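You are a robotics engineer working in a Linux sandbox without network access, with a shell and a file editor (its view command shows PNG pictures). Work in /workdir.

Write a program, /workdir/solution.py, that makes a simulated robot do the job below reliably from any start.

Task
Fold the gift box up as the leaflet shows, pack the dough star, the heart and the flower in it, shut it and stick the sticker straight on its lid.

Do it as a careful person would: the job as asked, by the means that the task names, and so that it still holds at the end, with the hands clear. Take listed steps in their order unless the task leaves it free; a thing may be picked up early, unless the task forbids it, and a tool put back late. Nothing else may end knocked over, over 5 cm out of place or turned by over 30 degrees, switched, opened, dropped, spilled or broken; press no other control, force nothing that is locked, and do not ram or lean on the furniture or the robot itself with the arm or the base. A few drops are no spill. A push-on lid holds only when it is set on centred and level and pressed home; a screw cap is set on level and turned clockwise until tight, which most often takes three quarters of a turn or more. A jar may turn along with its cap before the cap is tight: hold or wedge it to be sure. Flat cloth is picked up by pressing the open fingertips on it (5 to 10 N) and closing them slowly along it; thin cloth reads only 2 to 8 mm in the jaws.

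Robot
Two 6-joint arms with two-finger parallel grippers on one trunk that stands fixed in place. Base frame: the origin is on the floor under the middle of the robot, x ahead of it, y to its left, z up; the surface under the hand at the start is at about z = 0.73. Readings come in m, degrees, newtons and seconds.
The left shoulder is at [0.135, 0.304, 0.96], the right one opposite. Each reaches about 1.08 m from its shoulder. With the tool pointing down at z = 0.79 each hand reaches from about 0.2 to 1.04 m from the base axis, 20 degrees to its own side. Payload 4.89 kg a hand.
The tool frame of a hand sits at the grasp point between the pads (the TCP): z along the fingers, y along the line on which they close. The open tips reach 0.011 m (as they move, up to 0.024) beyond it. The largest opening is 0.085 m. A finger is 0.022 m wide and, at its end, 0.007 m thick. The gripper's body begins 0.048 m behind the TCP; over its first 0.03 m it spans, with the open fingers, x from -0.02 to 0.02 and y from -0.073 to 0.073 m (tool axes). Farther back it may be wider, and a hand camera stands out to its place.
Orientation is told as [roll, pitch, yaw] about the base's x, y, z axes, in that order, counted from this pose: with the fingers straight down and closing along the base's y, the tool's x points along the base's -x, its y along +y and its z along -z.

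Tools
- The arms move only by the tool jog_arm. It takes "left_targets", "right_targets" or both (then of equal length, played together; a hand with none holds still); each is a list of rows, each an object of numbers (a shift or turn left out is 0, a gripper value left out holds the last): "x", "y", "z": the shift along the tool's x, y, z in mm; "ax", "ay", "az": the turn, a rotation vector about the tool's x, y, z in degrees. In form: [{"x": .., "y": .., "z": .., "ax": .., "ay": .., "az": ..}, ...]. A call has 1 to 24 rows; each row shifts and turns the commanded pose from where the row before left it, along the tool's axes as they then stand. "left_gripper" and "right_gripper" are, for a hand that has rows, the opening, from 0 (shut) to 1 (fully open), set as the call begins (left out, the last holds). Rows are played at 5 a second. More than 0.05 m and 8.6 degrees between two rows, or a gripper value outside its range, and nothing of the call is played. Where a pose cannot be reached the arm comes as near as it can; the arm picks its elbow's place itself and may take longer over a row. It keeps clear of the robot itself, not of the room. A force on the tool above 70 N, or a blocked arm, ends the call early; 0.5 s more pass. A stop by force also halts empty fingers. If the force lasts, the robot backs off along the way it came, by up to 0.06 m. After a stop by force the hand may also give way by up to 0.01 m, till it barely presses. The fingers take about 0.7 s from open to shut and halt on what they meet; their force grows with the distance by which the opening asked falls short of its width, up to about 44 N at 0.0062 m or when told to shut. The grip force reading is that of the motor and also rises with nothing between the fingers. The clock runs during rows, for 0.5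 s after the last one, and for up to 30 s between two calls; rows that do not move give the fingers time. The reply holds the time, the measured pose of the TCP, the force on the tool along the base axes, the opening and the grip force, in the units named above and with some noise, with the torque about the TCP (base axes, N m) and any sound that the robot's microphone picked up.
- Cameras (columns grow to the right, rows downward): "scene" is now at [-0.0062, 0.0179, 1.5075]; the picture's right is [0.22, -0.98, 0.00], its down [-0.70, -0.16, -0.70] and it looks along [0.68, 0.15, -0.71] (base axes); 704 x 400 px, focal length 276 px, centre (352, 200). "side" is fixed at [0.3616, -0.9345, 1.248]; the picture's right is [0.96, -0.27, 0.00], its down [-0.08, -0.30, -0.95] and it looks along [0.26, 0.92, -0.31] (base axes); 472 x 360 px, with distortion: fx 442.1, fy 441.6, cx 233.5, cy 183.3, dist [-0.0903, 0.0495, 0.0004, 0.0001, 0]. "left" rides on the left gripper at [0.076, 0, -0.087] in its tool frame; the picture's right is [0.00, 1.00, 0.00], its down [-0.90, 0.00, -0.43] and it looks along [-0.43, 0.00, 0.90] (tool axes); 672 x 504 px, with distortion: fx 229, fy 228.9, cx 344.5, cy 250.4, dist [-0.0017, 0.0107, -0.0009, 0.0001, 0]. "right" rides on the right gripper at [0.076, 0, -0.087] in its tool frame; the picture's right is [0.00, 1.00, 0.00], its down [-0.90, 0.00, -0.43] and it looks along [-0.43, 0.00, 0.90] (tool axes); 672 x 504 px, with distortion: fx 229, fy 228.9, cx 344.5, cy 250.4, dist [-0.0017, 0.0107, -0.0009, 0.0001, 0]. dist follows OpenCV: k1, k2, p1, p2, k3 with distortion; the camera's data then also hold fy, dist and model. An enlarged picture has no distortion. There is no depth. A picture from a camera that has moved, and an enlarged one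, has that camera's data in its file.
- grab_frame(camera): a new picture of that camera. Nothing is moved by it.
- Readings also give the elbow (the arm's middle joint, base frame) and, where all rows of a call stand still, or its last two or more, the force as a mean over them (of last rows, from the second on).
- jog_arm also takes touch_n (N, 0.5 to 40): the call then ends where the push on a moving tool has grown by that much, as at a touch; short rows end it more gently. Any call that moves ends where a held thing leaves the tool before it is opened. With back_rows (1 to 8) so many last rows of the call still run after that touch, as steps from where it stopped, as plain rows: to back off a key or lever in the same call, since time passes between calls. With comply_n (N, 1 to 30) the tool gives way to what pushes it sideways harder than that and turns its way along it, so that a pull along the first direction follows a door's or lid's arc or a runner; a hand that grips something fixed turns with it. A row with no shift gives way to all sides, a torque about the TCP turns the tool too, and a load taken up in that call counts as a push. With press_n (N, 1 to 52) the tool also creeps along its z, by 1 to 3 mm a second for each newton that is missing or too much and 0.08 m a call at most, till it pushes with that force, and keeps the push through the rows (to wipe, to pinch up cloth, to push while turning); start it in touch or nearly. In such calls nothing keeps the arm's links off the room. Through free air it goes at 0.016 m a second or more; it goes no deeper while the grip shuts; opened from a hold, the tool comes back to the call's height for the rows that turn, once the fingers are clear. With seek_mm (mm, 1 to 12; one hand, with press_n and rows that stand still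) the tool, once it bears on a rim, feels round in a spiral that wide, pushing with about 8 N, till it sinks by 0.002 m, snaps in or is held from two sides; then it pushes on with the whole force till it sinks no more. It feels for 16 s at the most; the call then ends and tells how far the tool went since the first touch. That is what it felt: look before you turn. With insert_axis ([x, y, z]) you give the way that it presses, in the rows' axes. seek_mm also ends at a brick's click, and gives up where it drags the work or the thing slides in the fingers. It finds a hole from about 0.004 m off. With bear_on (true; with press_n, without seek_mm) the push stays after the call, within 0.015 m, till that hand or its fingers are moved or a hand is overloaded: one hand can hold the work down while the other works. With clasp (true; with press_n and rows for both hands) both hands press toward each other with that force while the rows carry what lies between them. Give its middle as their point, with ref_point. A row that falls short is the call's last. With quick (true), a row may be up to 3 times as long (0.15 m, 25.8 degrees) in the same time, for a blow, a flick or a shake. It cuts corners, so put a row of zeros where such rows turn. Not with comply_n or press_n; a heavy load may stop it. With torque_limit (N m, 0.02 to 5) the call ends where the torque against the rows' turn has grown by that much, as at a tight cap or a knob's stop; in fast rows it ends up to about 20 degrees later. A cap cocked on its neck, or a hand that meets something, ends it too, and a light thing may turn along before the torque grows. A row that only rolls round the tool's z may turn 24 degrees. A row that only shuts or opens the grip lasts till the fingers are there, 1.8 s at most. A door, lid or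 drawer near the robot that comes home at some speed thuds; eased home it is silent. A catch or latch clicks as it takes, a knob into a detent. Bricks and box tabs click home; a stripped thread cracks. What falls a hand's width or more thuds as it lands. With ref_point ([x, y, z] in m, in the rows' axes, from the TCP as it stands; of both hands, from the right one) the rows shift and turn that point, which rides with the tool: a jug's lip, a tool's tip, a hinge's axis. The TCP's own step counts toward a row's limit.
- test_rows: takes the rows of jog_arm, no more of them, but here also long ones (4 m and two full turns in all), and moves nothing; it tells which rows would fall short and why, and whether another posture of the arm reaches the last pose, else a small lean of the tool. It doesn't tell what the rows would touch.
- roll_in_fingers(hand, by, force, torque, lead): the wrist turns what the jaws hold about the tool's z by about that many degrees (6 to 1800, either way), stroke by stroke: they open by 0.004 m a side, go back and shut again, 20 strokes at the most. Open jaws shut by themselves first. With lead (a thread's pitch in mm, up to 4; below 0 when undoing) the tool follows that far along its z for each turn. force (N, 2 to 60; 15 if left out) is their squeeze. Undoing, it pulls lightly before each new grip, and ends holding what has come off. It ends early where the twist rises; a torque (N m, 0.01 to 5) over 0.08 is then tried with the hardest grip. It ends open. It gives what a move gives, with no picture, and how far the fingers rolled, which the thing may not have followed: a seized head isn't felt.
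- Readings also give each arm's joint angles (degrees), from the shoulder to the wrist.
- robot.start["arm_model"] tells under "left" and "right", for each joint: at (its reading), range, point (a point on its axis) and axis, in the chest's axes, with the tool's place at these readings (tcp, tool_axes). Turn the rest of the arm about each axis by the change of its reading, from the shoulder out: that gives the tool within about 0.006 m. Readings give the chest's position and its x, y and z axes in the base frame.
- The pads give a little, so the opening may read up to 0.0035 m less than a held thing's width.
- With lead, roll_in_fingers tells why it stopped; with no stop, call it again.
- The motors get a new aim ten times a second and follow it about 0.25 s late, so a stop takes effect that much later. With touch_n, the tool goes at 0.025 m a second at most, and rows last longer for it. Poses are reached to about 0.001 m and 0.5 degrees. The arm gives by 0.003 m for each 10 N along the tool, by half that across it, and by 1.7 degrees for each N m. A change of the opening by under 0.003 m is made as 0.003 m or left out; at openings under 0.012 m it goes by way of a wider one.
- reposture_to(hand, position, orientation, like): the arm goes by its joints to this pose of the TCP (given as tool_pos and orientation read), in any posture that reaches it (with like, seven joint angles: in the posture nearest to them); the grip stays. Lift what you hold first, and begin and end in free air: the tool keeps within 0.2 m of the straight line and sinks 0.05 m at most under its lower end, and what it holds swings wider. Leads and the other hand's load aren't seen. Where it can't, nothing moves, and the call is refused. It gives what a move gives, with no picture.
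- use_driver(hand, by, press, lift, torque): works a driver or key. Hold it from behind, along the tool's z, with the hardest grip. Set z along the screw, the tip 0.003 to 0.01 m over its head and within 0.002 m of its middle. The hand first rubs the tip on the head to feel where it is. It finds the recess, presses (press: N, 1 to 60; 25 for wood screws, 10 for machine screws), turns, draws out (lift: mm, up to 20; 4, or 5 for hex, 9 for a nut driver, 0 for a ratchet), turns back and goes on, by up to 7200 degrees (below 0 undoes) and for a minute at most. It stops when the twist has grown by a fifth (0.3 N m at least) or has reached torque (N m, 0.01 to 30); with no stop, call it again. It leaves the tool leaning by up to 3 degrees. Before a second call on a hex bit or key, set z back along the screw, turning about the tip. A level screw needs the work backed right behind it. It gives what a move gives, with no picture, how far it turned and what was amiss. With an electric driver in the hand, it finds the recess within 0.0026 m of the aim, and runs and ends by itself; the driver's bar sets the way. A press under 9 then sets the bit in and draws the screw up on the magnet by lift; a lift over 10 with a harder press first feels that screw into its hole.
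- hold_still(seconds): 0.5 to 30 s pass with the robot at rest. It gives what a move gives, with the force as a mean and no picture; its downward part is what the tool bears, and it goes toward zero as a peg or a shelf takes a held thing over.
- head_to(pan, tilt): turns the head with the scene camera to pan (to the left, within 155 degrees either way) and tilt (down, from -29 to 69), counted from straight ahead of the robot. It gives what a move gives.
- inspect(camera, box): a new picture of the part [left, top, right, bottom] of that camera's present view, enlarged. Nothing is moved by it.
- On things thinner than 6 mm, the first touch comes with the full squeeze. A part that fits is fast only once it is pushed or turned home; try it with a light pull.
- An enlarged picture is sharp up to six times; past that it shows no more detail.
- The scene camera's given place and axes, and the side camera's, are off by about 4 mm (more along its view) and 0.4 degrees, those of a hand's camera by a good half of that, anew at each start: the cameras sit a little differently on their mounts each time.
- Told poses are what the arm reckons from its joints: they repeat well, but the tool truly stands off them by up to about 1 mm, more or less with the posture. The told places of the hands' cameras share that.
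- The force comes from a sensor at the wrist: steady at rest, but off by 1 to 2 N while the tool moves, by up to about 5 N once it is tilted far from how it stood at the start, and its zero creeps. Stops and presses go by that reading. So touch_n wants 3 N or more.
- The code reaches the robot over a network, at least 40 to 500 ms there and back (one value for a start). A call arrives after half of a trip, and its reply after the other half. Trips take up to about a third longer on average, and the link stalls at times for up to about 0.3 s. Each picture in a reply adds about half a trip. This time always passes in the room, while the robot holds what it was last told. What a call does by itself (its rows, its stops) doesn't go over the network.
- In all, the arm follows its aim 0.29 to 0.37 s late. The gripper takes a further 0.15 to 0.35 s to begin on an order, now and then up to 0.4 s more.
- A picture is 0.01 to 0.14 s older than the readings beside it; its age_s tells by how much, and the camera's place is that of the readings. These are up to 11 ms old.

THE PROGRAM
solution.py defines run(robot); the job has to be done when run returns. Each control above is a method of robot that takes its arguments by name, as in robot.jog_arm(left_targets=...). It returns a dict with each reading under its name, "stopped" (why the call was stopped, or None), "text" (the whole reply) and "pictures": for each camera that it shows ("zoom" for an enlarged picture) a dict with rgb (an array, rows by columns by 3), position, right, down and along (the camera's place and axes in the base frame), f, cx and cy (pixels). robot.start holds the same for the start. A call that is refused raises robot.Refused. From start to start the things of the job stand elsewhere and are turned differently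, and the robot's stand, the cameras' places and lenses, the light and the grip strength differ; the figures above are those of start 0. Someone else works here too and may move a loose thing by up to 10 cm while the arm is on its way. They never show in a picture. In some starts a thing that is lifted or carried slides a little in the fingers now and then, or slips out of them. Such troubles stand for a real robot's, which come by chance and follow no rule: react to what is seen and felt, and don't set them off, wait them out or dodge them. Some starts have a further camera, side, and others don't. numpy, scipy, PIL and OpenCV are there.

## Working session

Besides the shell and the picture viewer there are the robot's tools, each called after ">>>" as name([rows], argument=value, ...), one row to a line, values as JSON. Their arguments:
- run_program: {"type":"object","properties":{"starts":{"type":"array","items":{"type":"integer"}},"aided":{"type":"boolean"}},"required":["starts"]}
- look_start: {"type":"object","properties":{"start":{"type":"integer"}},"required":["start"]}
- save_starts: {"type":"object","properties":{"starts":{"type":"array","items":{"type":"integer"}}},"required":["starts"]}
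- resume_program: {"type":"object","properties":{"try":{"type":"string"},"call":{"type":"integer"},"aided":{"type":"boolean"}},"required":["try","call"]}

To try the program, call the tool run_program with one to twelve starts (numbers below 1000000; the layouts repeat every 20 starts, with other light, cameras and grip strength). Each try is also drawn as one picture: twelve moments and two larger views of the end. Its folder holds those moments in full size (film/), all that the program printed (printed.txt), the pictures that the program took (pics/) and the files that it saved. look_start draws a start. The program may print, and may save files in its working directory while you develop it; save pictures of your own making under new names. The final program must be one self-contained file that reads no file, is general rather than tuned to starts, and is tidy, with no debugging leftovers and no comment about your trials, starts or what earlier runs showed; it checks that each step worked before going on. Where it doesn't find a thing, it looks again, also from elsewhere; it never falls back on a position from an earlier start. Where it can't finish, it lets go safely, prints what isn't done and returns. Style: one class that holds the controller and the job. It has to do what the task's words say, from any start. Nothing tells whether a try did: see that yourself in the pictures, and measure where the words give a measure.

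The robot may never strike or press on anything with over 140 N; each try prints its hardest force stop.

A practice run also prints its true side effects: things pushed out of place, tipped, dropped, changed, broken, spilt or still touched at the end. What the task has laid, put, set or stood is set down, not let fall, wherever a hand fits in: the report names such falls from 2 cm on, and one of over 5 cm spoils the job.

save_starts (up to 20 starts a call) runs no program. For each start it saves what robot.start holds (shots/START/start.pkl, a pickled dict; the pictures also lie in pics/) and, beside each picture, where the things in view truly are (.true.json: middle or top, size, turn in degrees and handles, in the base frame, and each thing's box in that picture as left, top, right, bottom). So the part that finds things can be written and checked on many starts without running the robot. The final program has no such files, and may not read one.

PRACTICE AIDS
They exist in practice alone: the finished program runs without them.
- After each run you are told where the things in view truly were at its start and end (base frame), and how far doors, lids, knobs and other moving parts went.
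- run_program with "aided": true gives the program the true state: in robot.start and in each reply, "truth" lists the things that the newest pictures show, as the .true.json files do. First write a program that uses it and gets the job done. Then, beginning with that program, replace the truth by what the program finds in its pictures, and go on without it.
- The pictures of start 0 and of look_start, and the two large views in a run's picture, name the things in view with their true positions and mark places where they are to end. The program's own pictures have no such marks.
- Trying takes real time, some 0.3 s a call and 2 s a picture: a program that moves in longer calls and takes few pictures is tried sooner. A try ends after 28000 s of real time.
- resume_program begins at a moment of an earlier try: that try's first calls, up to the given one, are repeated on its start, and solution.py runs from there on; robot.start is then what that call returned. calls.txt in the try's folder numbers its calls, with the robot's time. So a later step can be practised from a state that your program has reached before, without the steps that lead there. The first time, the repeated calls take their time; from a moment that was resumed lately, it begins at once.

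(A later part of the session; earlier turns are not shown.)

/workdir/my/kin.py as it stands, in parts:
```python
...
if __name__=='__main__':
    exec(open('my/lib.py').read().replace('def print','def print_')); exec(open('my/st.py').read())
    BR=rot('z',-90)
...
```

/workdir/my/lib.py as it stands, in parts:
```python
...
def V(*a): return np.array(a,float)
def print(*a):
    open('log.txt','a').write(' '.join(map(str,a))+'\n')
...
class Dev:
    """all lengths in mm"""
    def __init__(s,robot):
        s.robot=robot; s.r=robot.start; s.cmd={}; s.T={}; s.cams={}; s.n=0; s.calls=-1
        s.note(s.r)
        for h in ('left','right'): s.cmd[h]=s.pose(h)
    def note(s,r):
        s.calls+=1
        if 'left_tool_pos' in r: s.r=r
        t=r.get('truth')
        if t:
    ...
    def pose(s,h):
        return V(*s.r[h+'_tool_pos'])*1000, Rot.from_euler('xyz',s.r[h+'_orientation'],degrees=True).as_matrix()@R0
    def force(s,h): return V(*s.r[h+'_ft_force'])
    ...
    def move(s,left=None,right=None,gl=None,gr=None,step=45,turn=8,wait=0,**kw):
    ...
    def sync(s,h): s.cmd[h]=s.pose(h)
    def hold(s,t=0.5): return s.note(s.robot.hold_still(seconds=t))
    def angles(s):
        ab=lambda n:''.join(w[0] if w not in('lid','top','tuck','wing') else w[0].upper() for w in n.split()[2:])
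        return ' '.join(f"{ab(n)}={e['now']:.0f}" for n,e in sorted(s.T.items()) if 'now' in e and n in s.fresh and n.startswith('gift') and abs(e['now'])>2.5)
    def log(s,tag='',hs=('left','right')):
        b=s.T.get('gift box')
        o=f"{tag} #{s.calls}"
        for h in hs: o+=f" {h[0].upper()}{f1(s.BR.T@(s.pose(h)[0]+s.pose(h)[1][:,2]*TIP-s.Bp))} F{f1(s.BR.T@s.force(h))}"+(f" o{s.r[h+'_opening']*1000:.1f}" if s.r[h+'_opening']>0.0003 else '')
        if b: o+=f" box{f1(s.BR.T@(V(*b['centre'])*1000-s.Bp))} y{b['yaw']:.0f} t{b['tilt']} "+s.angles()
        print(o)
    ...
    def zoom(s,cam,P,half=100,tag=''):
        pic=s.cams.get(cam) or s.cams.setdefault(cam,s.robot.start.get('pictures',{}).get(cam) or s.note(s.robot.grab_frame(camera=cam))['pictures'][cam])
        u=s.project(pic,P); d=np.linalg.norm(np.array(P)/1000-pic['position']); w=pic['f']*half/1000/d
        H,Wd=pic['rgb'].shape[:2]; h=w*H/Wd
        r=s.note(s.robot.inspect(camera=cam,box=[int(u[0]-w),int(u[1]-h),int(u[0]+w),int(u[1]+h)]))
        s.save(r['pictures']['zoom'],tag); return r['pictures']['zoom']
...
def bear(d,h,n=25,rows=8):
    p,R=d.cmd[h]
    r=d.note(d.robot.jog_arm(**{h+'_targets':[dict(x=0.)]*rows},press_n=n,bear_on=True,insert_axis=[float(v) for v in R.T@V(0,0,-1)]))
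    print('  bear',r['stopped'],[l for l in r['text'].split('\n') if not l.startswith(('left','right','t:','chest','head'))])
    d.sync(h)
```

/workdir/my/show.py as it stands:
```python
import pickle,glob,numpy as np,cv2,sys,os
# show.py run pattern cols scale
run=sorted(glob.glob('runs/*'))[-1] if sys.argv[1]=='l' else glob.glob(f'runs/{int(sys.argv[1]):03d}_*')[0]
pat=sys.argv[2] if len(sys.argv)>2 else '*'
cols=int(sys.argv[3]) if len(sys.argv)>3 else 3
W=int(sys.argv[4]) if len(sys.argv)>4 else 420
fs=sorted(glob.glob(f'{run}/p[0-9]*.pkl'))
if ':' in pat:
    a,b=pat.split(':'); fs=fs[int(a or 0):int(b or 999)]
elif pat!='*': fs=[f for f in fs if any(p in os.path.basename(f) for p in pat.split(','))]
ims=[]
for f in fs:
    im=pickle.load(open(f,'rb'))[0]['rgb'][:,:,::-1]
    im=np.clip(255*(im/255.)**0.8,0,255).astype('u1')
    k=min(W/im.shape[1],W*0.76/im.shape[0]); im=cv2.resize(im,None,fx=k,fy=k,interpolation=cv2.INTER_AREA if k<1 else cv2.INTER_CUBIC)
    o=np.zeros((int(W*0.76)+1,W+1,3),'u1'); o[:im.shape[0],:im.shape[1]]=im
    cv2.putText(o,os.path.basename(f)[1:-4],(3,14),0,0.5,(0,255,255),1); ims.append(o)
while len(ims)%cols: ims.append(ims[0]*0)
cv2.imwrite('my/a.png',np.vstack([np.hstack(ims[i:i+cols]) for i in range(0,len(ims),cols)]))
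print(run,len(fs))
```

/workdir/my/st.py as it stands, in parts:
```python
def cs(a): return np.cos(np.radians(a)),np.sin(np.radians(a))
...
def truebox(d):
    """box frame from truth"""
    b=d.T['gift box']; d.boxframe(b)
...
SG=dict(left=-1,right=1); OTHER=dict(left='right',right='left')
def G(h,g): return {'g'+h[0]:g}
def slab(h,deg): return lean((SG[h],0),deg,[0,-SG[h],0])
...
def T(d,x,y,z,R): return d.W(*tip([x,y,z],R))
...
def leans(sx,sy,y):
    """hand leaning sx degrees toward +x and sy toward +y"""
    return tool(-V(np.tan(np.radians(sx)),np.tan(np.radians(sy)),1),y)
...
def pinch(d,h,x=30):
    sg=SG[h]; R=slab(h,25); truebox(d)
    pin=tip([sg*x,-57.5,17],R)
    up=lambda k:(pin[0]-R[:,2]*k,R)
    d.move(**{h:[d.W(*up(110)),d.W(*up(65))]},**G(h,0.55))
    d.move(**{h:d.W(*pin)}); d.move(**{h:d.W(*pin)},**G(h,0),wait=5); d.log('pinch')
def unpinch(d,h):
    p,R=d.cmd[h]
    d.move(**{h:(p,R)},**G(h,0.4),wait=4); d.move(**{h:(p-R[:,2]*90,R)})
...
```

```bash
cd /workdir; my/l; python3 my/show.py l '*' 1 800; tail -3 runs/029_start3/calls.txt
```

```text
pinch #6 L(-30.2,-57.0,15.6) F(-0.5,0.4,1.1) o2.9 R(220.0,-51.1,200.1) F(0.9,0.3,-0.2) o33.9 box(0.0,0.0,2.0) y-86 t0 bw=88 fw=90 lfe=90 liw=100 low=90 lwT=79 rbe=90 rfe=96
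rolled #7 L(25.4,-57.7,104.2) F(-0.1,-2.1,1.4) o2.9 box(35.1,-0.4,71.0) y-86 t49 bw=88 fw=90 lfe=90 liw=100 low=90 lwT=79 rfe=95
back #8 L(-29.9,-57.8,16.1) F(0.0,0.2,1.0) o2.9 box(0.9,-1.1,2.0) y-86 t0 bw=88 fw=90 lfe=90 liw=100 low=90 lwT=79 rbe=89 rfe=95
under #9 R(196.5,0.0,7.4) F(1.7,0.8,0.1) box(0.0,0.0,2.0) y-86 t0 bw=88 fw=90 lfe=90 liw=100 low=90 lwT=79 rfe=95 row=20
80 #10 R(120.5,-0.3,90.6) F(1.1,0.1,-0.7) box(0.1,1.0,2.0) y-86 t0 fw=90 lfe=90 liw=100 low=90 lwT=79 rbe=89 riw=7 row=72 rwT=8
back #11 R(145.3,-0.2,86.9) F(0.3,0.5,-0.5) box(0.0,0.0,2.0) y-86 t0 fw=90 lfe=90 liw=100 low=90 lwT=79 rbe=89 riw=5 row=63 rwT=5
open #12 R(151.6,-0.4,84.4) F(0.9,0.2,0.0) o48.0 box(0.1,1.0,2.0) y-86 t0 fw=90 lfe=90 liw=100 low=90 lwT=79 rbe=89 riw=5 row=72 rwT=6
90 #13 R(127.0,-0.4,90.5) F(1.4,0.1,-1.1) o48.0 box(-0.9,1.1,2.0) y-86 t0 fw=90 lfe=90 liw=100 low=90 lwT=79 rbe=89 riw=4 row=86 rwT=5
b30 #14 R(101.7,0.1,88.9) F(2.6,0.5,0.0) o48.0 box(-0.9,1.1,2.0) y-86 t0 fw=90 lfe=90 liw=100 low=90 lwT=79 rfe=95 riw=12 row=90 rwT=15
b60 #15 R(85.1,0.1,77.1) F(1.8,0.2,1.8) o48.3 box(-0.9,1.1,1.0) y-86 t0 fw=90 lfe=90 liw=100 low=90 lwT=79 rfe=95 riw=13 row=90 rwT=39
b90 #16 R(77.2,0.2,56.5) F(1.3,-0.2,2.3) o48.3 box(-0.9,1.1,2.0) y-86 t0 fw=90 lfe=90 liw=100 lwT=79 rbe=90 rfe=95 riw=12 row=90 rwT=77
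z45 #17 R(74.4,0.2,43.9) F(1.1,0.0,2.1) o48.3 box(-0.9,1.1,1.0) y-86 t0 fw=90 lfe=90 liw=100 low=90 lwT=79 rbe=90 rfe=95 riw=10 row=90 rwT=98
z32 #18 R(74.0,0.4,31.0) F(-0.2,-0.2,4.0) o48.3 box(-0.9,1.1,2.0) y-86 t0 fw=90 lfe=90 liw=100 low=90 lwT=79 rbe=90 rfe=95 riw=26 row=90 rwT=99
z20 #19 R(74.4,0.0,18.9) F(-0.6,0.1,2.1) o48.3 box(0.1,1.0,2.0) y-86 t0 fw=90 lfe=90 liw=100 low=90 lwT=79 rbe=90 rfe=94 riw=39 row=90 rwT=99
g33 #21 R(77.6,-0.4,20.2) F(-2.6,-0.0,0.1) o35.8 box(1.0,-0.1,1.0) y-86 t0 fw=90 lfe=90 liw=100 low=90 lwT=79 rbe=90 rfe=93 riw=48 row=90 rwT=99
g22 #23 R(80.8,-0.6,20.5) F(-3.2,0.1,-0.7) o24.3 box(1.0,-0.1,2.0) y-86 t0 fw=90 lfe=90 liw=100 low=90 lwT=79 rbe=89 rfe=90 riw=61 row=89 rwT=98
g0 #25 R(85.0,0.8,22.0) F(-1.0,0.4,3.4) o9.3 box(0.1,1.0,1.0) y-86 t0 fw=90 lfe=90 liw=100 low=90 lwT=79 rbe=90 rfe=90 riw=110 row=90 rwT=70
  TXT heard: click, click
down14 #26 R(84.9,0.5,20.8) F(1.6,-5.1,31.0) o9.6 box(0.1,1.0,2.0) y-86 t0 fw=90 lfe=90 liw=100 low=90 lwT=79 rbe=90 rfe=90 riw=100 row=90 rwT=81
open #28 R(84.9,0.5,20.8) F(0.4,0.4,-0.3) o34.6 box(0.1,1.0,2.0) y-86 t0 fw=90 lfe=90 liw=100 low=90 lwT=79 rbe=90 rfe=90 riw=98 row=90 rwT=81
away #29 R(199.7,-0.2,161.0) F(0.3,0.3,-0.1) o34.6 box(0.1,1.0,2.0) y-86 t0 bw=89 fw=90 lfe=90 liw=100 low=90 lwT=79 rfe=90 riw=98 rwT=81
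runs/029_start3 1
121 251.2 s jog_arm
122 251.4 s grab_frame
123 251.7 s inspect
```

View /workdir/my/a.png

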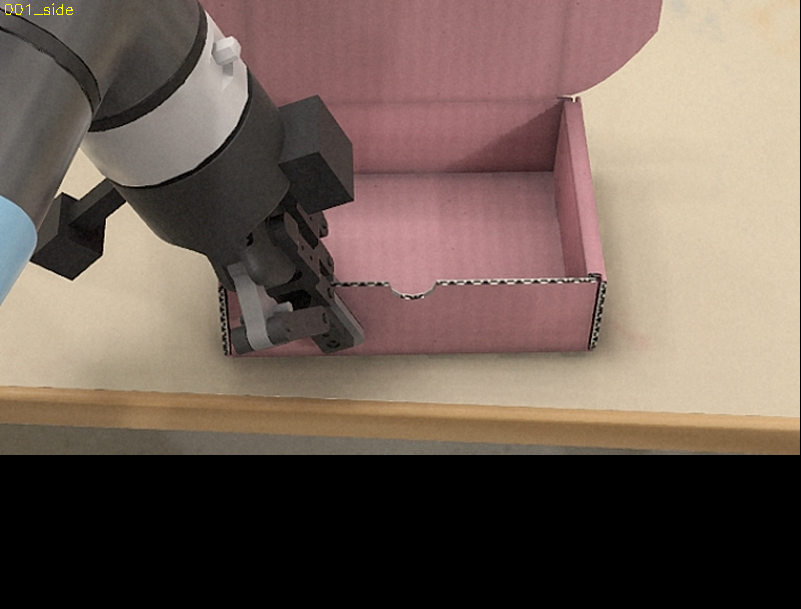

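```bash
cd /workdir
cat >> my/st.py <<'E'
FV=np.array([[a*11,b*7,0] for a in(-1,1) for b in(-1,1)]+[[a*11,b*12.5,-6] for a in(-1,1) for b in(-1,1)],float)
def touch(d,p,n,R,gap=1.5):
    """closed fingertip bearing on the plane through p with outward normal n"""
    n=V(*n); off=np.max(-(FV@R.T)@n)
    return T(d,*(V(*p)+n*(gap+off)),R)
def back(pose,k): return pose[0]-pose[1][:,2]*k,pose[1]
YH=57.5; ZH=56.5
def st_tuck(d):
    R=slab('right',55); pin=T(d,53,YH,ZH+72,R)
    d.move(right=[back(pin,130),back(pin,90)],gr=0.5); d.move(right=pin); d.move(right=pin,gr=0,wait=5); d.log('lidpinch')
    unpinch(d,'left')
    def at(t,r=36):
        c,s=cs(t); return touch(d,[15,YH-r*s,ZH+109.5+r*c],[0,c,s],leans(-25,15-t*0.15,[-1,0,0]))
    up=lambda p,k:(p[0]+V(0,0,k),p[1])
    d.move(left=[T(d,-60,-50,250,at(0)[1]@np.eye(3) if 0 else leans(-25,15,[-1,0,0])),up(at(-20),50),at(-20)],gl=0); d.log('behind')
    d.move(left=[at(t) for t in (0,15,30)]); d.log('t30')
    d.move(left=[at(t) for t in (50,70,90)]); d.log('t90')
    d.move(left=[at(t) for t in (110,130)],wait=2); d.log('t130')
    d.move(left=[at(t) for t in (110,90,70,50)]+[up(at(50),50)]); d.log('rel')
    d.zoom('scene',d.Bp+V(0,0,100),250,'tuck')
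def st_wing(d,h,top=172):
    sg=SG[h]
    def at(f,r=34):
        c,s=cs(f); R=leans(sg*np.interp(f,[0,100,170],[35,35,22]),np.interp(f,[0,60,110,170],[15,5,-15,-42]),[-1,0,0])
        return touch(d,[sg*(77.5+r*c),YH-r*s,ZH+36],[sg*s,c,0],R)
    d.move(**{h:[T(d,sg*190,-20,200,leans(sg*35,15,[-1,0,0])),back(at(-25),110),at(-25)]},**G(h,0)); d.log('behind',[h])
    d.move(**{h:[at(f) for f in (0,15,30)]}); d.log('w30',[h])
    d.move(**{h:[at(f) for f in (50,70,90)]}); d.log('w90',[h])
    d.move(**{h:[at(f) for f in (110,130,150,160,top)]},wait=10); d.log('wtop',[h])
    d.zoom('scene',d.Bp+V(0,0,100),250,'wing')
    d.move(**{h:[at(f) for f in (150,130,110,90,70)]+[back(at(70),100)]}); d.log('rel',[h])
def st_crimp(d,h):
    sg=SG[h]; R=slab(h,20); g=36
    P=lambda y,z:T(d,sg*15,y,z,R)
    y=YH+4.5-g/2
    d.move(**{h:[P(y,250),P(y,205)]},**G(h,g/85)); d.move(**{h:P(y,128)},step=15); d.log('straddle',[h])
    d.move(**{h:P(YH-2,128)},**G(h,0),step=4,wait=5); d.log('crimp',[h]); d.hold(5)
    d.move(**{h:P(y,128)},**G(h,g/85),step=4,wait=3); d.move(**{h:P(y,230)},step=20); d.log('rel',[h])
    d.zoom('scene',d.Bp+V(0,0,100),250,'crimp')
E
cat > my/e3.py <<'E'
def run(robot):
    d=Dev(robot); truebox(d)
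    st_tuck(d)
    unpinch(d,'right'); d.move(right=T(d,200,-50,200,slab('right',25)),left=T(d,-200,0,220,leans(-35,15,[-1,0,0])))
    pinch(d,'right',0); st_wing(d,'left')
    unpinch(d,'right'); d.move(right=T(d,200,-50,200,slab('right',25)))
    pinch(d,'left',0); st_wing(d,'right')
    st_crimp(d,'right')
E
my/b
```

```text
(no output)
```

>>> resume_program(try="029_start3", call=121, aided=true)

```text
start 3: the program ran to its end; ended at 350 s after 43 calls; force stops 0; side effects: home box front is still touched; picture: runs/030_start3/film.png
truly, at the start (base frame, m): gift box middle [0.649, 0.024, 0.731], turned -80.0 degrees; dough star middle [0.665, 0.351, 0.739], turned -47.0 degrees; gift box inside top [0.653, 0.024, 0.733], turned -80.0 degrees; heart middle [0.76, 0.276, 0.739], turned -90.0 degrees; flower middle [0.918, 0.359, 0.739], turned -170.0 degrees; sticker middle [0.847, -0.273, 0.805], turned -109.0 degrees; gift box right front ear middle [0.585, -0.098, 0.731], turned to -0.0 degrees (shut 90.0, open 0.0); gift box front wall middle [0.566, 0.01, 0.731], turned to 0.0 degrees (shut 90.0, open 0.0); gift box right outer wall middle [0.668, -0.091, 0.731], turned to -0.0 degrees (shut 90.0, open 0.0); gift box right wall top middle [0.673, -0.121, 0.731], turned to 0.0 degrees (shut 90.0, open 0.0); gift box right inner wall middle [0.678, -0.151, 0.731], turned to 0.0 degrees (shut 90.0, open 0.0); leg piece middle [0.629, 0.499, 0.735], turned 25.0 degrees; gift box right back ear middle [0.748, -0.071, 0.731], turned to 0.0 degrees (shut 90.0, open 0.0); dough bead middle [0.71, 0.485, 0.748], turned 90.0 degrees; gift box left front ear middle [0.549, 0.118, 0.731], turned to -0.0 degrees (shut 90.0, open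 0.0); gift box back wall middle [0.732, 0.038, 0.731], turned to -0.0 degrees (shut 90.0, open 0.0)
truly, at the end (base frame, m): gift box middle [0.6, 0.002, 0.734], turned -86.0 degrees; dough star middle [0.665, 0.351, 0.739], turned -47.0 degrees; gift box inside top [0.604, 0.002, 0.735], turned -86.0 degrees; heart middle [0.76, 0.276, 0.739], turned -90.0 degrees; flower middle [0.918, 0.359, 0.739], turned -170.0 degrees; sticker middle [0.847, -0.273, 0.805], turned -109.0 degrees; gift box front wall middle [0.543, -0.002, 0.76], turned to 90.5 degrees (shut 90.0, open 0.0); gift box left front ear middle [0.562, 0.085, 0.758], turned to 89.5 degrees (shut 90.0, open 0.0); gift box left inner wall middle [0.593, 0.084, 0.762], turned to 100.6 degrees (shut 90.0, open 0.0); gift box tuck flap middle [0.635, 0.008, 0.894], turned to 102.8 degrees (shut 90.0, open 0.0); gift box left wall top middle [0.593, 0.088, 0.788], turned to 78.5 degrees (shut 90.0, open 0.0); gift box left outer wall middle [0.593, 0.091, 0.76], turned to 89.6 degrees (shut 90.0, open 0.0); gift box right front ear middle [0.574, -0.085, 0.761], turned to 89.5 degrees (shut 90.0, open 0.0); gift box right inner wall middle [0.605, -0.079, 0.765], turned to 97.8 degrees (shut 90.0, open 0.0); gift box right wall top middle [0.605, -0.082, 0.791], turned to 81.4 degrees (shut 90.0, open 0.0); gift box right outer wall middle [0.606, -0.086, 0.763], turned to 89.5 degrees (shut 90.0, open 0.0)
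truly, parts that move: gift box right front ear turns from 90 (shut) to 0 (open) degrees: -0 at the start, -0 to 95.8 on the way, 89.5 at the end; gift box front wall turns from 90 (shut) to 0 (open) degrees: 0 at the start, 0 to 91.4 on the way, 90.5 at the end; gift box right outer wall turns from 90 (shut) to 0 (open) degrees: -0 at the start, -0 to 90.5 on the way, 89.5 at the end; gift box right wall top turns from 90 (shut) to 0 (open) degrees: 0 at the start, -0.1 to 99.4 on the way, 81.4 at the end; gift box right inner wall turns from 90 (shut) to 0 (open) degrees: 0 at the start, 0 to 110.1 on the way, 97.8 at the end; gift box right back ear turns from 90 (shut) to 0 (open) degrees: 0 at the start, 0 to 90.2 on the way, 89.5 at the end; gift box left front ear turns from 90 (shut) to 0 (open) degrees: -0 at the start, -0 to 89.5 on the way, 89.5 at the end; gift box back wall turns from 90 (shut) to 0 (open) degrees: -0 at the start, -0 to 89.7 on the way, 89.2 at the end
```

```bash
cd /workdir; my/l | sed 's/ bw=.. / /; s/ fw=9. / /; s/ l[fb]e=.. / /g; s/ r[fb]e=.. / /g; s/ [lr]iw=[0-9]* / /g;s/ [lr]ow=[0-9]* / /g;s/ [lr]wT=[0-9]*/ /g'; python3 my/show.py l '*' 2 600; tail -3 runs/030_start3/calls.txt
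```

```text
lidpinch #3 L(-31.2,-57.2,16.2) F(0.3,0.5,0.5) o2.9 R(53.9,57.3,128.5) F(0.8,0.3,0.6) o2.9 box(0.0,0.0,2.0) y-86 t0 lfe=90  
behind #6 L(14.9,81.2,196.2) F(0.7,0.9,0.6) R(54.4,57.5,128.5) F(1.6,0.3,-0.1) o2.9 box(1.1,0.9,2.0) y-86 t0 rfe=90 
t30 #7 L(13.7,50.3,203.6) F(1.2,6.3,0.3) R(53.6,55.7,128.5) F(0.7,-5.0,0.7) o3.2 box(1.0,-0.1,2.0) y-85 t0 rfe=90  Tf=20
t90 #8 L(14.6,21.6,173.3) F(0.7,2.4,3.7) R(54.1,56.3,128.2) F(2.3,-1.9,0.2) o3.2 box(1.0,-0.1,2.0) y-85 t0 rfe=90  Tf=82
t130 #9 L(14.9,22.5,154.5) F(-0.2,0.3,6.8) R(54.3,57.4,128.3) F(2.1,-0.0,0.4) o3.2 box(1.0,-0.1,2.0) y-85 t0 rfe=90  Tf=118
rel #10 L(14.9,35.5,247.0) F(0.6,0.3,0.4) R(54.4,57.6,128.3) F(1.0,0.3,0.1) o2.9 box(0.1,1.0,1.0) y-86 t0 rfe=90  Tf=61
pinch #18 L(-199.8,-2.1,219.9) F(0.9,1.2,0.3) R(1.2,-57.2,16.6) F(1.1,0.7,0.0) o2.9 box(-0.1,-1.0,2.0) y-86 t0  
behind #19 L(-100.9,86.0,93.1) F(1.0,1.1,1.3) box(-0.1,-1.0,2.0) y-86 t0 lfe=90  
w30 #20 L(-113.6,50.5,94.1) F(0.6,3.3,0.9) box(-1.1,-0.9,2.0) y-85 t1 lfe=90 lLW=12  
w90 #21 L(-87.2,22.8,92.6) F(-2.0,1.7,0.4) box(1.0,-0.1,3.0) y-86 t2 lLW=82  
wtop #22 L(-45.6,41.3,93.7) F(-2.0,-3.6,1.5) box(2.1,0.9,6.0) y-87 t3 lLW=156  L=-3 
rel #24 L(-157.4,28.8,175.2) F(0.0,0.6,0.3) box(1.0,-0.1,5.0) y-86 t2  
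pinch #30 L(0.3,-58.1,17.2) F(-0.0,-0.4,0.9) o2.9 R(199.1,-50.2,199.4) F(0.9,0.9,-0.4) o33.9 box(-0.1,-1.0,2.0) y-86 t0  
behind #31 R(102.3,87.3,92.0) F(1.1,1.5,-0.2) box(-0.1,-1.0,2.0) y-86 t0  rfe=90 
w30 #32 R(114.9,51.4,92.6) F(1.6,3.5,1.3) box(0.9,-2.1,2.0) y-87 t1  rfe=90 rLW=11 
w90 #33 R(88.4,23.2,92.1) F(3.6,2.4,0.6) box(-0.1,-1.0,3.0) y-86 t2  rLW=80 
wtop #34 R(47.0,41.2,92.8) F(3.6,-2.4,0.0) box(-1.0,0.1,6.0) y-85 t3 L=-4 rfe=90 rLW=156 
rel #36 R(157.5,30.1,174.5) F(1.1,0.6,-0.3) box(-0.1,-1.0,5.0) y-86 t2  
straddle #38 R(15.0,42.9,127.9) F(0.6,-0.1,2.4) o36.8 box(-0.1,-1.0,3.0) y-86 t1  rLW=87 Tf=137
crimp #39 R(14.6,53.7,126.6) F(-0.3,-3.0,0.1) o9.3 box(0.0,0.0,4.0) y-86 t2  rLW=87 Tf=172
rel #42 R(15.4,42.8,229.6) F(0.8,0.0,-0.5) o35.8 box(-0.1,-1.0,4.0) y-86 t1   Tf=103
runs/030_start3 4
162 347.3 s jog_arm
163 349.3 s jog_arm
164 349.5 s inspect
```

View /workdir/my/a.png

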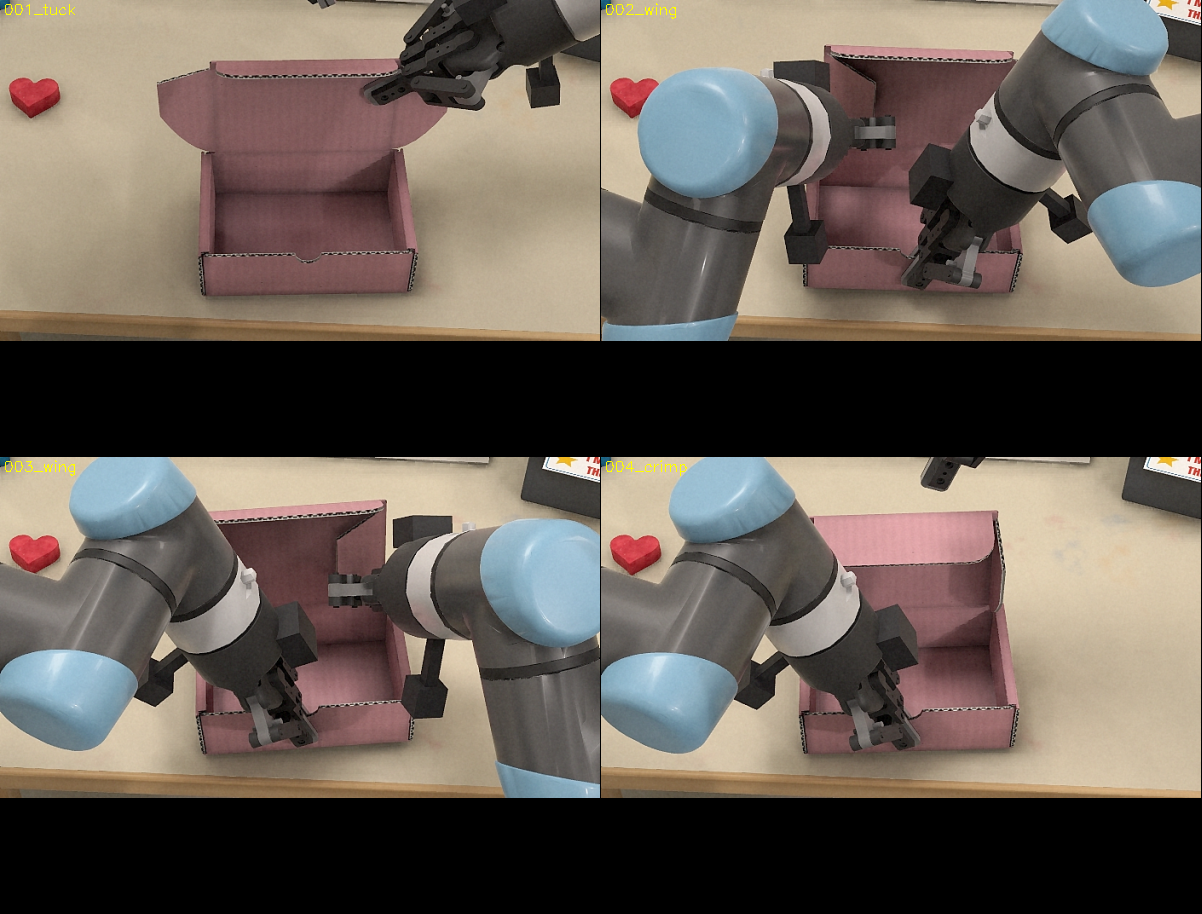

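```bash
cd /workdir; python3 - <<'E'
s=open('my/lib.py').read()
s=s.replace("and n.startswith('gift') and abs(e['now'])>2.5)","and n.startswith('gift') and abs(e['now'])>2.5 and any(k in n for k in s.keys))").replace('    """all lengths in mm"""','    """all lengths in mm"""\n    keys=(\'\',)')
open('my/lib.py','w').write(s)
E
cat >> my/st.py <<'E'
def st_shut(d):
    RH=leans(-20,-15,[-1,0,0])
    d.move(left=[T(d,-35,-60,110,RH),T(d,-35,-60,62,RH)],gl=0,wait=2); bear(d,'left',22); d.log('hold')
    def at(a,r=85):
        c,s=cs(a); return touch(d,[25,YH-r*s,ZH+r*c],[0,c,s],leans(25,max(0,25-a*0.6),[-1,0,0]))
    d.move(right=[T(d,60,60,250,leans(25,25,[-1,0,0])),T(d,60,120,230,leans(25,25,[-1,0,0])),at(-12)],gr=0); d.log('behind')
    for a in (20,40,55,62,68,75):
        d.move(right=[at(a-10),at(a)] if a<45 else at(a),step=10); d.log(f'a{a}')
    d.zoom('scene',d.Bp+V(0,0,50),200,'shut')
    d.sync('left'); d.move(left=[T(d,-35,-66,66,RH),T(d,-60,-110,90,RH),T(d,-200,-110,200,RH)]); d.log('off')
    for a in (82,87,90,92):
        d.move(right=at(a),step=5,wait=1); d.log(f'a{a}',['right'])
    d.zoom('scene',d.Bp+V(0,0,50),200,'shut')
    d.move(right=[at(a) for a in (80,70,60,40)]+[T(d,200,0,220,leans(25,0,[-1,0,0]))],step=15); d.log('rel')
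    d.zoom('scene',d.Bp+V(0,0,50),200,'shut')
E
cat > my/e3.py <<'E'
def run(robot):
    d=Dev(robot); truebox(d); d.keys=('lid','tuck')
    unpinch(d,'left'); truebox(d)
    st_shut(d)
E
my/b
```

```text
(no output)
```

>>> resume_program(try="030_start3", call=163, aided=true)

```text
start 3: the program ran to its end; ended at 387 s after 21 calls; force stops 0; side effects: none; picture: runs/031_start3/film.png
truly, at the start (base frame, m): gift box middle [0.649, 0.024, 0.731], turned -80.0 degrees; dough star middle [0.665, 0.351, 0.739], turned -47.0 degrees; gift box inside top [0.653, 0.024, 0.733], turned -80.0 degrees; heart middle [0.76, 0.276, 0.739], turned -90.0 degrees; flower middle [0.918, 0.359, 0.739], turned -170.0 degrees; sticker middle [0.847, -0.273, 0.805], turned -109.0 degrees; gift box right front ear middle [0.585, -0.098, 0.731], turned to -0.0 degrees (shut 90.0, open 0.0); gift box front wall middle [0.566, 0.01, 0.731], turned to 0.0 degrees (shut 90.0, open 0.0); gift box right outer wall middle [0.668, -0.091, 0.731], turned to -0.0 degrees (shut 90.0, open 0.0); gift box right wall top middle [0.673, -0.121, 0.731], turned to 0.0 degrees (shut 90.0, open 0.0); gift box right inner wall middle [0.678, -0.151, 0.731], turned to 0.0 degrees (shut 90.0, open 0.0); leg piece middle [0.629, 0.499, 0.735], turned 25.0 degrees; gift box right back ear middle [0.748, -0.071, 0.731], turned to 0.0 degrees (shut 90.0, open 0.0); dough bead middle [0.71, 0.485, 0.748], turned 90.0 degrees; gift box left front ear middle [0.549, 0.118, 0.731], turned to -0.0 degrees (shut 90.0, open 0.0); gift box back wall middle [0.732, 0.038, 0.731], turned to -0.0 degrees (shut 90.0, open 0.0)
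truly, at the end (base frame, m): gift box middle [0.596, 0.0, 0.731], turned -87.0 degrees; dough star middle [0.665, 0.351, 0.739], turned -47.0 degrees; heart middle [0.76, 0.276, 0.739], turned -90.0 degrees; flower middle [0.918, 0.359, 0.739], turned -170.0 degrees; sticker middle [0.847, -0.273, 0.805], turned -109.0 degrees; gift box right lid wing middle [0.598, -0.077, 0.803], turned to 87.7 degrees (shut 90.0, open 0.0); gift box right wall top middle [0.601, -0.085, 0.787], turned to 81.4 degrees (shut 90.0, open 0.0); gift box left lid wing middle [0.589, 0.078, 0.803], turned to 87.7 degrees (shut 90.0, open 0.0); gift box left wall top middle [0.591, 0.085, 0.787], turned to 78.5 degrees (shut 90.0, open 0.0); gift box left front ear middle [0.559, 0.083, 0.758], turned to 89.5 degrees (shut 90.0, open 0.0); gift box right outer wall middle [0.601, -0.088, 0.759], turned to 89.6 degrees (shut 90.0, open 0.0); gift box right inner wall middle [0.6, -0.081, 0.761], turned to 97.8 degrees (shut 90.0, open 0.0); gift box left outer wall middle [0.59, 0.089, 0.759], turned to 89.6 degrees (shut 90.0, open 0.0); gift box tuck flap middle [0.553, -0.002, 0.829], turned to 102.4 degrees (shut 90.0, open 0.0); gift box right back ear middle [0.632, -0.083, 0.757], turned to 89.5 degrees (shut 90.0, open 0.0); gift box right front ear middle [0.569, -0.087, 0.758], turned to 89.5 degrees (shut 90.0, open 0.0)
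truly, parts that move: gift box right front ear turns from 90 (shut) to 0 (open) degrees: -0 at the start, -0 to 89.5 on the way, 89.5 at the end; gift box front wall turns from 90 (shut) to 0 (open) degrees: 0 at the start, 0 to 91.4 on the way, 89.5 at the end; gift box right outer wall turns from 90 (shut) to 0 (open) degrees: -0 at the start, -0 to 89.6 on the way, 89.6 at the end; gift box right wall top turns from 90 (shut) to 0 (open) degrees: 0 at the start, 0 to 81.4 on the way, 81.4 at the end; gift box right inner wall turns from 90 (shut) to 0 (open) degrees: 0 at the start, 0 to 98.2 on the way, 97.8 at the end; gift box right back ear turns from 90 (shut) to 0 (open) degrees: 0 at the start, 0 to 89.5 on the way, 89.5 at the end; gift box left front ear turns from 90 (shut) to 0 (open) degrees: -0 at the start, -0 to 89.5 on the way, 89.5 at the end; gift box back wall turns from 90 (shut) to 0 (open) degrees: -0 at the start, -0 to 91.4 on the way, 91.3 at the end
```

```bash
cd /workdir; my/l; python3 my/show.py l '*' 2 600
```

```text
  bear None []
hold #4 L(-35.4,-59.0,55.1) F(-2.0,-1.9,23.7) R(16.6,44.5,230.0) F(0.7,0.8,-0.3) o35.8 box(0.0,0.0,1.0) y-86 t0 lLW=87 Tf=103
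behind #5 L(-35.3,-59.0,55.2) F(-0.3,-1.7,21.0) R(24.8,88.2,137.8) F(0.6,1.6,0.0) box(1.0,-0.1,2.0) y-86 t0 lLW=87 rLW=87 Tf=103
a20 #6 L(-35.0,-59.8,55.2) F(-2.7,-4.0,21.7) R(25.1,40.8,141.3) F(1.0,3.1,0.8) box(1.0,-0.1,3.0) y-86 t2 lLW=87 L=14 rLW=87 Tf=103
a40 #7 L(-34.9,-60.2,55.2) F(-1.7,-5.0,21.5) R(24.7,12.6,130.0) F(-0.6,3.1,1.2) box(1.0,-0.1,3.0) y-86 t2 lLW=87 L=35 rLW=87 Tf=103
a55 #8 L(-34.9,-60.4,55.2) F(-1.6,-5.4,21.8) R(24.7,-5.4,114.5) F(1.0,3.6,1.8) box(1.0,-0.1,4.0) y-86 t2 lLW=88 L=50 rLW=88 Tf=103
a62 #9 L(-34.9,-59.9,55.2) F(-1.2,-4.7,21.4) R(25.0,-12.8,105.5) F(1.1,3.3,1.8) box(1.1,0.9,3.0) y-86 t2 lLW=88 L=58 rLW=88 Tf=110
a68 #10 L(-34.9,-59.5,55.2) F(-1.7,-3.3,21.9) R(25.0,-17.8,97.1) F(1.1,2.8,2.0) box(1.1,0.9,3.0) y-86 t1 lLW=88 L=64 rLW=88 Tf=113
a75 #11 L(-34.8,-59.2,55.1) F(-2.0,-2.5,21.8) R(25.0,-22.0,86.2) F(1.3,2.4,2.5) box(1.1,0.9,2.0) y-86 t1 lLW=88 L=72 rLW=88 Tf=113
off #14 L(-198.4,-110.5,192.5) F(0.4,-0.1,-0.2) R(25.0,-22.0,85.8) F(1.7,0.7,1.8) box(0.9,-2.1,1.0) y-86 t0 L=72 rLW=88 Tf=103
a82 #15 R(25.0,-25.5,74.5) F(1.0,0.2,1.6) box(1.9,-2.1,1.0) y-86 t0 L=79 rLW=88 Tf=102
a87 #16 R(25.1,-26.5,66.6) F(0.8,1.3,1.9) box(1.8,-3.1,1.0) y-86 t0 L=84 rLW=89 Tf=102
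a90 #17 R(24.9,-26.9,61.5) F(0.7,-0.0,3.6) box(1.8,-3.1,1.0) y-86 t0 L=87 rLW=89 Tf=102
a92 #18 R(25.1,-27.0,58.8) F(0.6,0.3,1.9) box(1.8,-3.1,1.0) y-86 t0 L=89 rLW=89 Tf=102
rel #20 L(-199.3,-110.4,192.7) F(0.5,-0.4,0.2) R(200.5,0.2,220.7) F(0.5,0.8,-0.4) box(2.8,-3.2,1.0) y-87 t0 lLW=88 rLW=88 Tf=102
runs/031_start3 3
```

View /workdir/my/a.png

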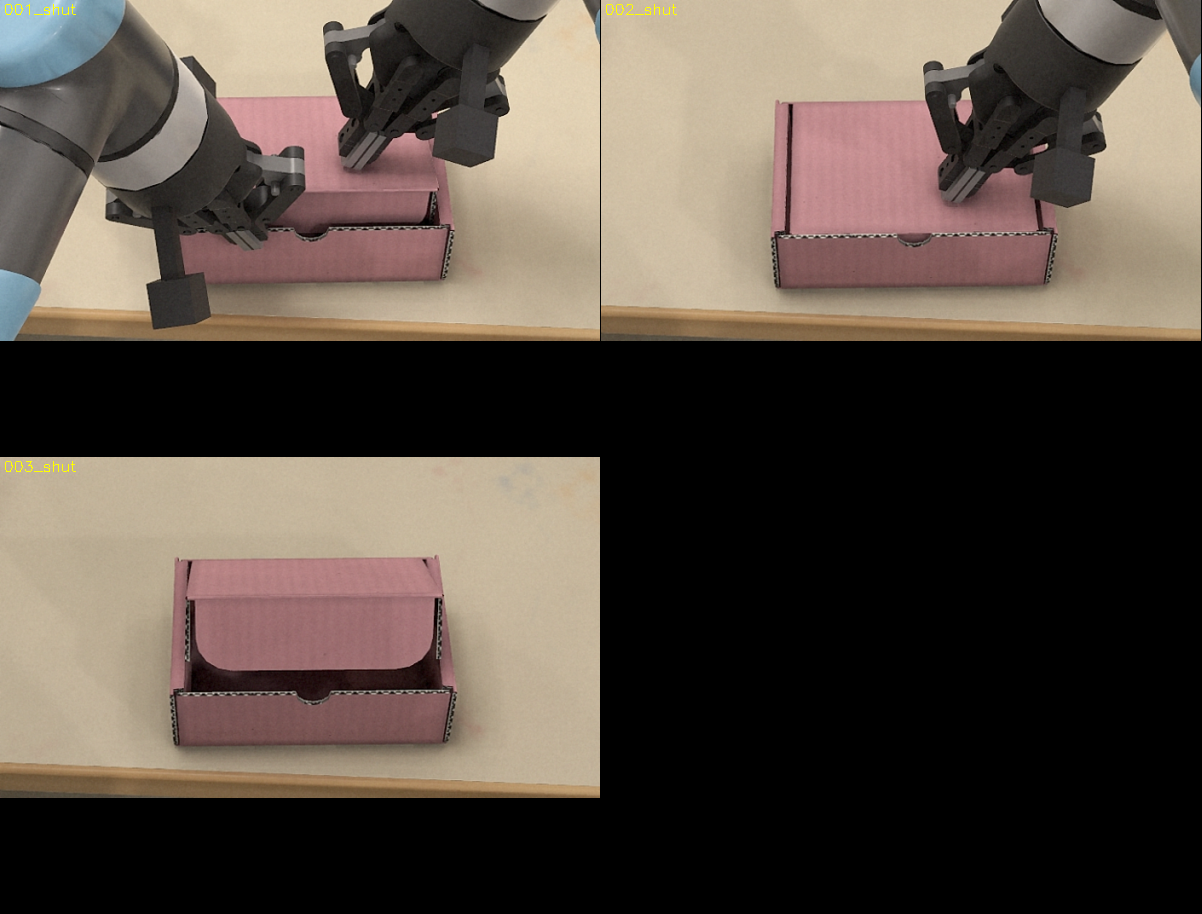

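```bash
cd /workdir; cat > my/e3.py <<'E'
def run(robot):
    d=Dev(robot); truebox(d); d.keys=('lid','tuck')
    p,R=d.cmd['right']
    for k in (1.5,3,5,8,12):
        d.move(right=(p-V(0,0,k),R),wait=3); d.log(f'd{k}',['right'])
        if d.force('right')[2]>15: break
    d.zoom('scene',d.Bp+V(0,0,50),200,'shut')
    d.hold(10)
    for k in (0,-5,-10,-20):
        d.move(right=(p-V(0,0,k),R),wait=3); d.log(f'd{k}',['right'])
    print({k:v for k,v in d.T.items() if 'lid' in k or 'tuck' in k})
E
my/b; grep -n "" runs/031_start3/calls.txt | tail -8
```

```text
177:177 375.2 s jog_arm
178:178 376.9 s jog_arm
179:179 378.3 s jog_arm
180:180 379.8 s jog_arm
181:181 381.0 s jog_arm
182:182 381.2 s inspect
183:183 386.7 s jog_arm
184:184 387.0 s inspect
```

>>> resume_program(try="031_start3", call=181, aided=true)

```text
start 3: the program ran to its end; ended at 407 s after 12 calls; force stops 0; side effects: none; picture: runs/032_start3/film.png
truly, at the start (base frame, m): gift box middle [0.649, 0.024, 0.731], turned -80.0 degrees; dough star middle [0.665, 0.351, 0.739], turned -47.0 degrees; gift box inside top [0.653, 0.024, 0.733], turned -80.0 degrees; heart middle [0.76, 0.276, 0.739], turned -90.0 degrees; flower middle [0.918, 0.359, 0.739], turned -170.0 degrees; sticker middle [0.847, -0.273, 0.805], turned -109.0 degrees; gift box right front ear middle [0.585, -0.098, 0.731], turned to -0.0 degrees (shut 90.0, open 0.0); gift box front wall middle [0.566, 0.01, 0.731], turned to 0.0 degrees (shut 90.0, open 0.0); gift box right outer wall middle [0.668, -0.091, 0.731], turned to -0.0 degrees (shut 90.0, open 0.0); gift box right wall top middle [0.673, -0.121, 0.731], turned to 0.0 degrees (shut 90.0, open 0.0); gift box right inner wall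 middle [0.678, -0.151, 0.731], turned to 0.0 degrees (shut 90.0, open 0.0); leg piece middle [0.629, 0.499, 0.735], turned 25.0 degrees; gift box right back ear middle [0.748, -0.071, 0.731], turned to 0.0 degrees (shut 90.0, open 0.0); dough bead middle [0.71, 0.485, 0.748], turned 90.0 degrees; gift box left front ear middle [0.549, 0.118, 0.731], turned to -0.0 degrees (shut 90.0, open 0.0); gift box back wall middle [0.732, 0.038, 0.731], turned to -0.0 degrees (shut 90.0, open 0.0)
truly, at the end (base frame, m): gift box middle [0.597, 0.0, 0.731], turned -86.0 degrees; dough star middle [0.665, 0.351, 0.739], turned -47.0 degrees; gift box inside top [0.601, 0.0, 0.733], turned -86.0 degrees; heart middle [0.76, 0.276, 0.739], turned -90.0 degrees; flower middle [0.918, 0.359, 0.739], turned -170.0 degrees; sticker middle [0.847, -0.273, 0.805], turned -109.0 degrees; gift box lid middle [0.597, 0.0, 0.784], turned to 90.9 degrees (shut 90.0, open 0.0); gift box right wall top middle [0.602, -0.085, 0.787], turned to 81.4 degrees (shut 90.0, open 0.0); gift box tuck flap middle [0.548, -0.003, 0.759], turned to 101.9 degrees (shut 90.0, open 0.0); gift box right lid wing middle [0.601, -0.077, 0.764], turned to 88.9 degrees (shut 90.0, open 0.0); gift box front wall middle [0.54, -0.003, 0.759], turned to 89.5 degrees (shut 90.0, open 0.0); gift box right inner wall middle [0.602, -0.081, 0.761], turned to 97.7 degrees (shut 90.0, open 0.0); gift box right front ear middle [0.57, -0.087, 0.758], turned to 89.5 degrees (shut 90.0, open 0.0); gift box right outer wall middle [0.602, -0.088, 0.759], turned to 89.6 degrees (shut 90.0, open 0.0); gift box right back ear middle [0.633, -0.083, 0.757], turned to 89.5 degrees (shut 90.0, open 0.0); gift box back wall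 middle [0.652, 0.004, 0.759], turned to 91.4 degrees (shut 90.0, open 0.0)
truly, parts that move: gift box right front ear turns from 90 (shut) to 0 (open) degrees: -0 at the start, -0 to 89.5 on the way, 89.5 at the end; gift box front wall turns from 90 (shut) to 0 (open) degrees: 0 at the start, 0 to 91.4 on the way, 89.5 at the end; gift box right outer wall turns from 90 (shut) to 0 (open) degrees: -0 at the start, -0 to 89.6 on the way, 89.6 at the end; gift box right wall top turns from 90 (shut) to 0 (open) degrees: 0 at the start, 0 to 81.4 on the way, 81.4 at the end; gift box right inner wall turns from 90 (shut) to 0 (open) degrees: 0 at the start, 0 to 97.8 on the way, 97.7 at the end; gift box right back ear turns from 90 (shut) to 0 (open) degrees: 0 at the start, 0 to 89.5 on the way, 89.5 at the end; gift box left front ear turns from 90 (shut) to 0 (open) degrees: -0 at the start, -0 to 89.5 on the way, 89.5 at the end; gift box back wall turns from 90 (shut) to 0 (open) degrees: -0 at the start, -0 to 91.4 on the way, 91.4 at the end
```

```bash
cd /workdir; my/l; python3 my/show.py l '*' 1 600
```

```text
d1.5 #1 R(23.5,-23.9,57.5) F(0.6,0.5,2.6) box(0.0,0.0,1.0) y-86 t0 L=90 rLW=89 Tf=102
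d3 #2 R(23.6,-23.9,55.9) F(0.4,0.6,2.0) box(0.0,0.0,1.0) y-86 t0 L=91 rLW=89 Tf=102
d5 #3 R(23.3,-23.8,55.3) F(0.9,-0.6,4.6) box(0.0,0.0,1.0) y-86 t0 L=92 rLW=89 Tf=102
d8 #4 R(23.2,-23.9,54.5) F(1.1,-2.7,11.9) box(0.0,0.0,1.0) y-86 t0 L=92 rLW=89 Tf=102
d12 #5 R(23.3,-23.8,54.2) F(1.6,-4.3,19.1) box(0.0,0.0,1.0) y-86 t0 L=92 rLW=89 Tf=102
d0 #9 R(23.4,-23.3,58.4) F(0.5,1.0,-0.6) box(1.1,0.9,1.0) y-86 t0 L=91 rLW=89 Tf=102
d-5 #10 R(23.4,-23.6,63.7) F(1.0,0.7,0.4) box(1.1,0.9,1.0) y-86 t0 L=91 rLW=89 Tf=102
d-10 #11 R(23.6,-23.6,68.6) F(1.0,0.5,-0.1) box(1.1,0.9,1.0) y-86 t0 L=91 rLW=89 Tf=102
d-20 #12 R(23.5,-23.5,78.4) F(1.2,0.9,-0.3) box(1.1,0.9,1.0) y-86 t0 L=91 rLW=89 Tf=102
{'gift box lid': {'name': 'gift box lid', 'centre': [0.597, 0.0, 0.784], 'moves': 'turns', 'axis': [0.06, -1.0, 0.0], 'pivot': [0.652, 0.004, 0.786], 'now': 90.9, 'shut_open': [90.0, 0.0]}, 'gift box tuck flap': {'name': 'gift box tuck flap', 'centre': [0.548, -0.003, 0.759], 'handles': [[0.552, -0.003, 0.743]], 'moves': 'turns', 'axis': [0.06, -1.0, 0.0], 'pivot': [0.542, -0.003, 0.782], 'now': 101.9, 'shut_open': [90.0, 0.0]}, 'gift box right lid wing': {'name': 'gift box right lid wing', 'centre': [0.601, -0.077, 0.764], 'handles': [[0.59, -0.078, 0.746]], 'moves': 'turns', 'axis': [1.0, 0.06, 0.04], 'pivot': [0.603, -0.076, 0.784], 'now': 88.9, 'shut_open': [90.0, 0.0]}}
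runs/032_start3 1
```

```bash
cd /workdir; cat > my/e3.py <<'E'
def run(robot):
    d=Dev(robot); truebox(d); d.keys=('lid','tuck','back wall','front wall')
    p,R=d.cmd['right']
    for k in (1.5,3,4.5,6,9):
        r=d.move(right=(p-V(0,0,k),R),wait=2); d.log(f'd{k}',['right'])
        d.move(right=(p+V(0,0,10),R),wait=3); d.log(f'  up',['right'])
        if d.pose('right')[0][2]>0 and d.T['gift box lid']['now']>88 and 'gift box lid' in d.fresh: break
    d.move(right=(p+V(0,-100,150),R))
    d.hold(30); d.log('later',[])
    print(r['text'])
E
my/b
```

```text
(no output)
```

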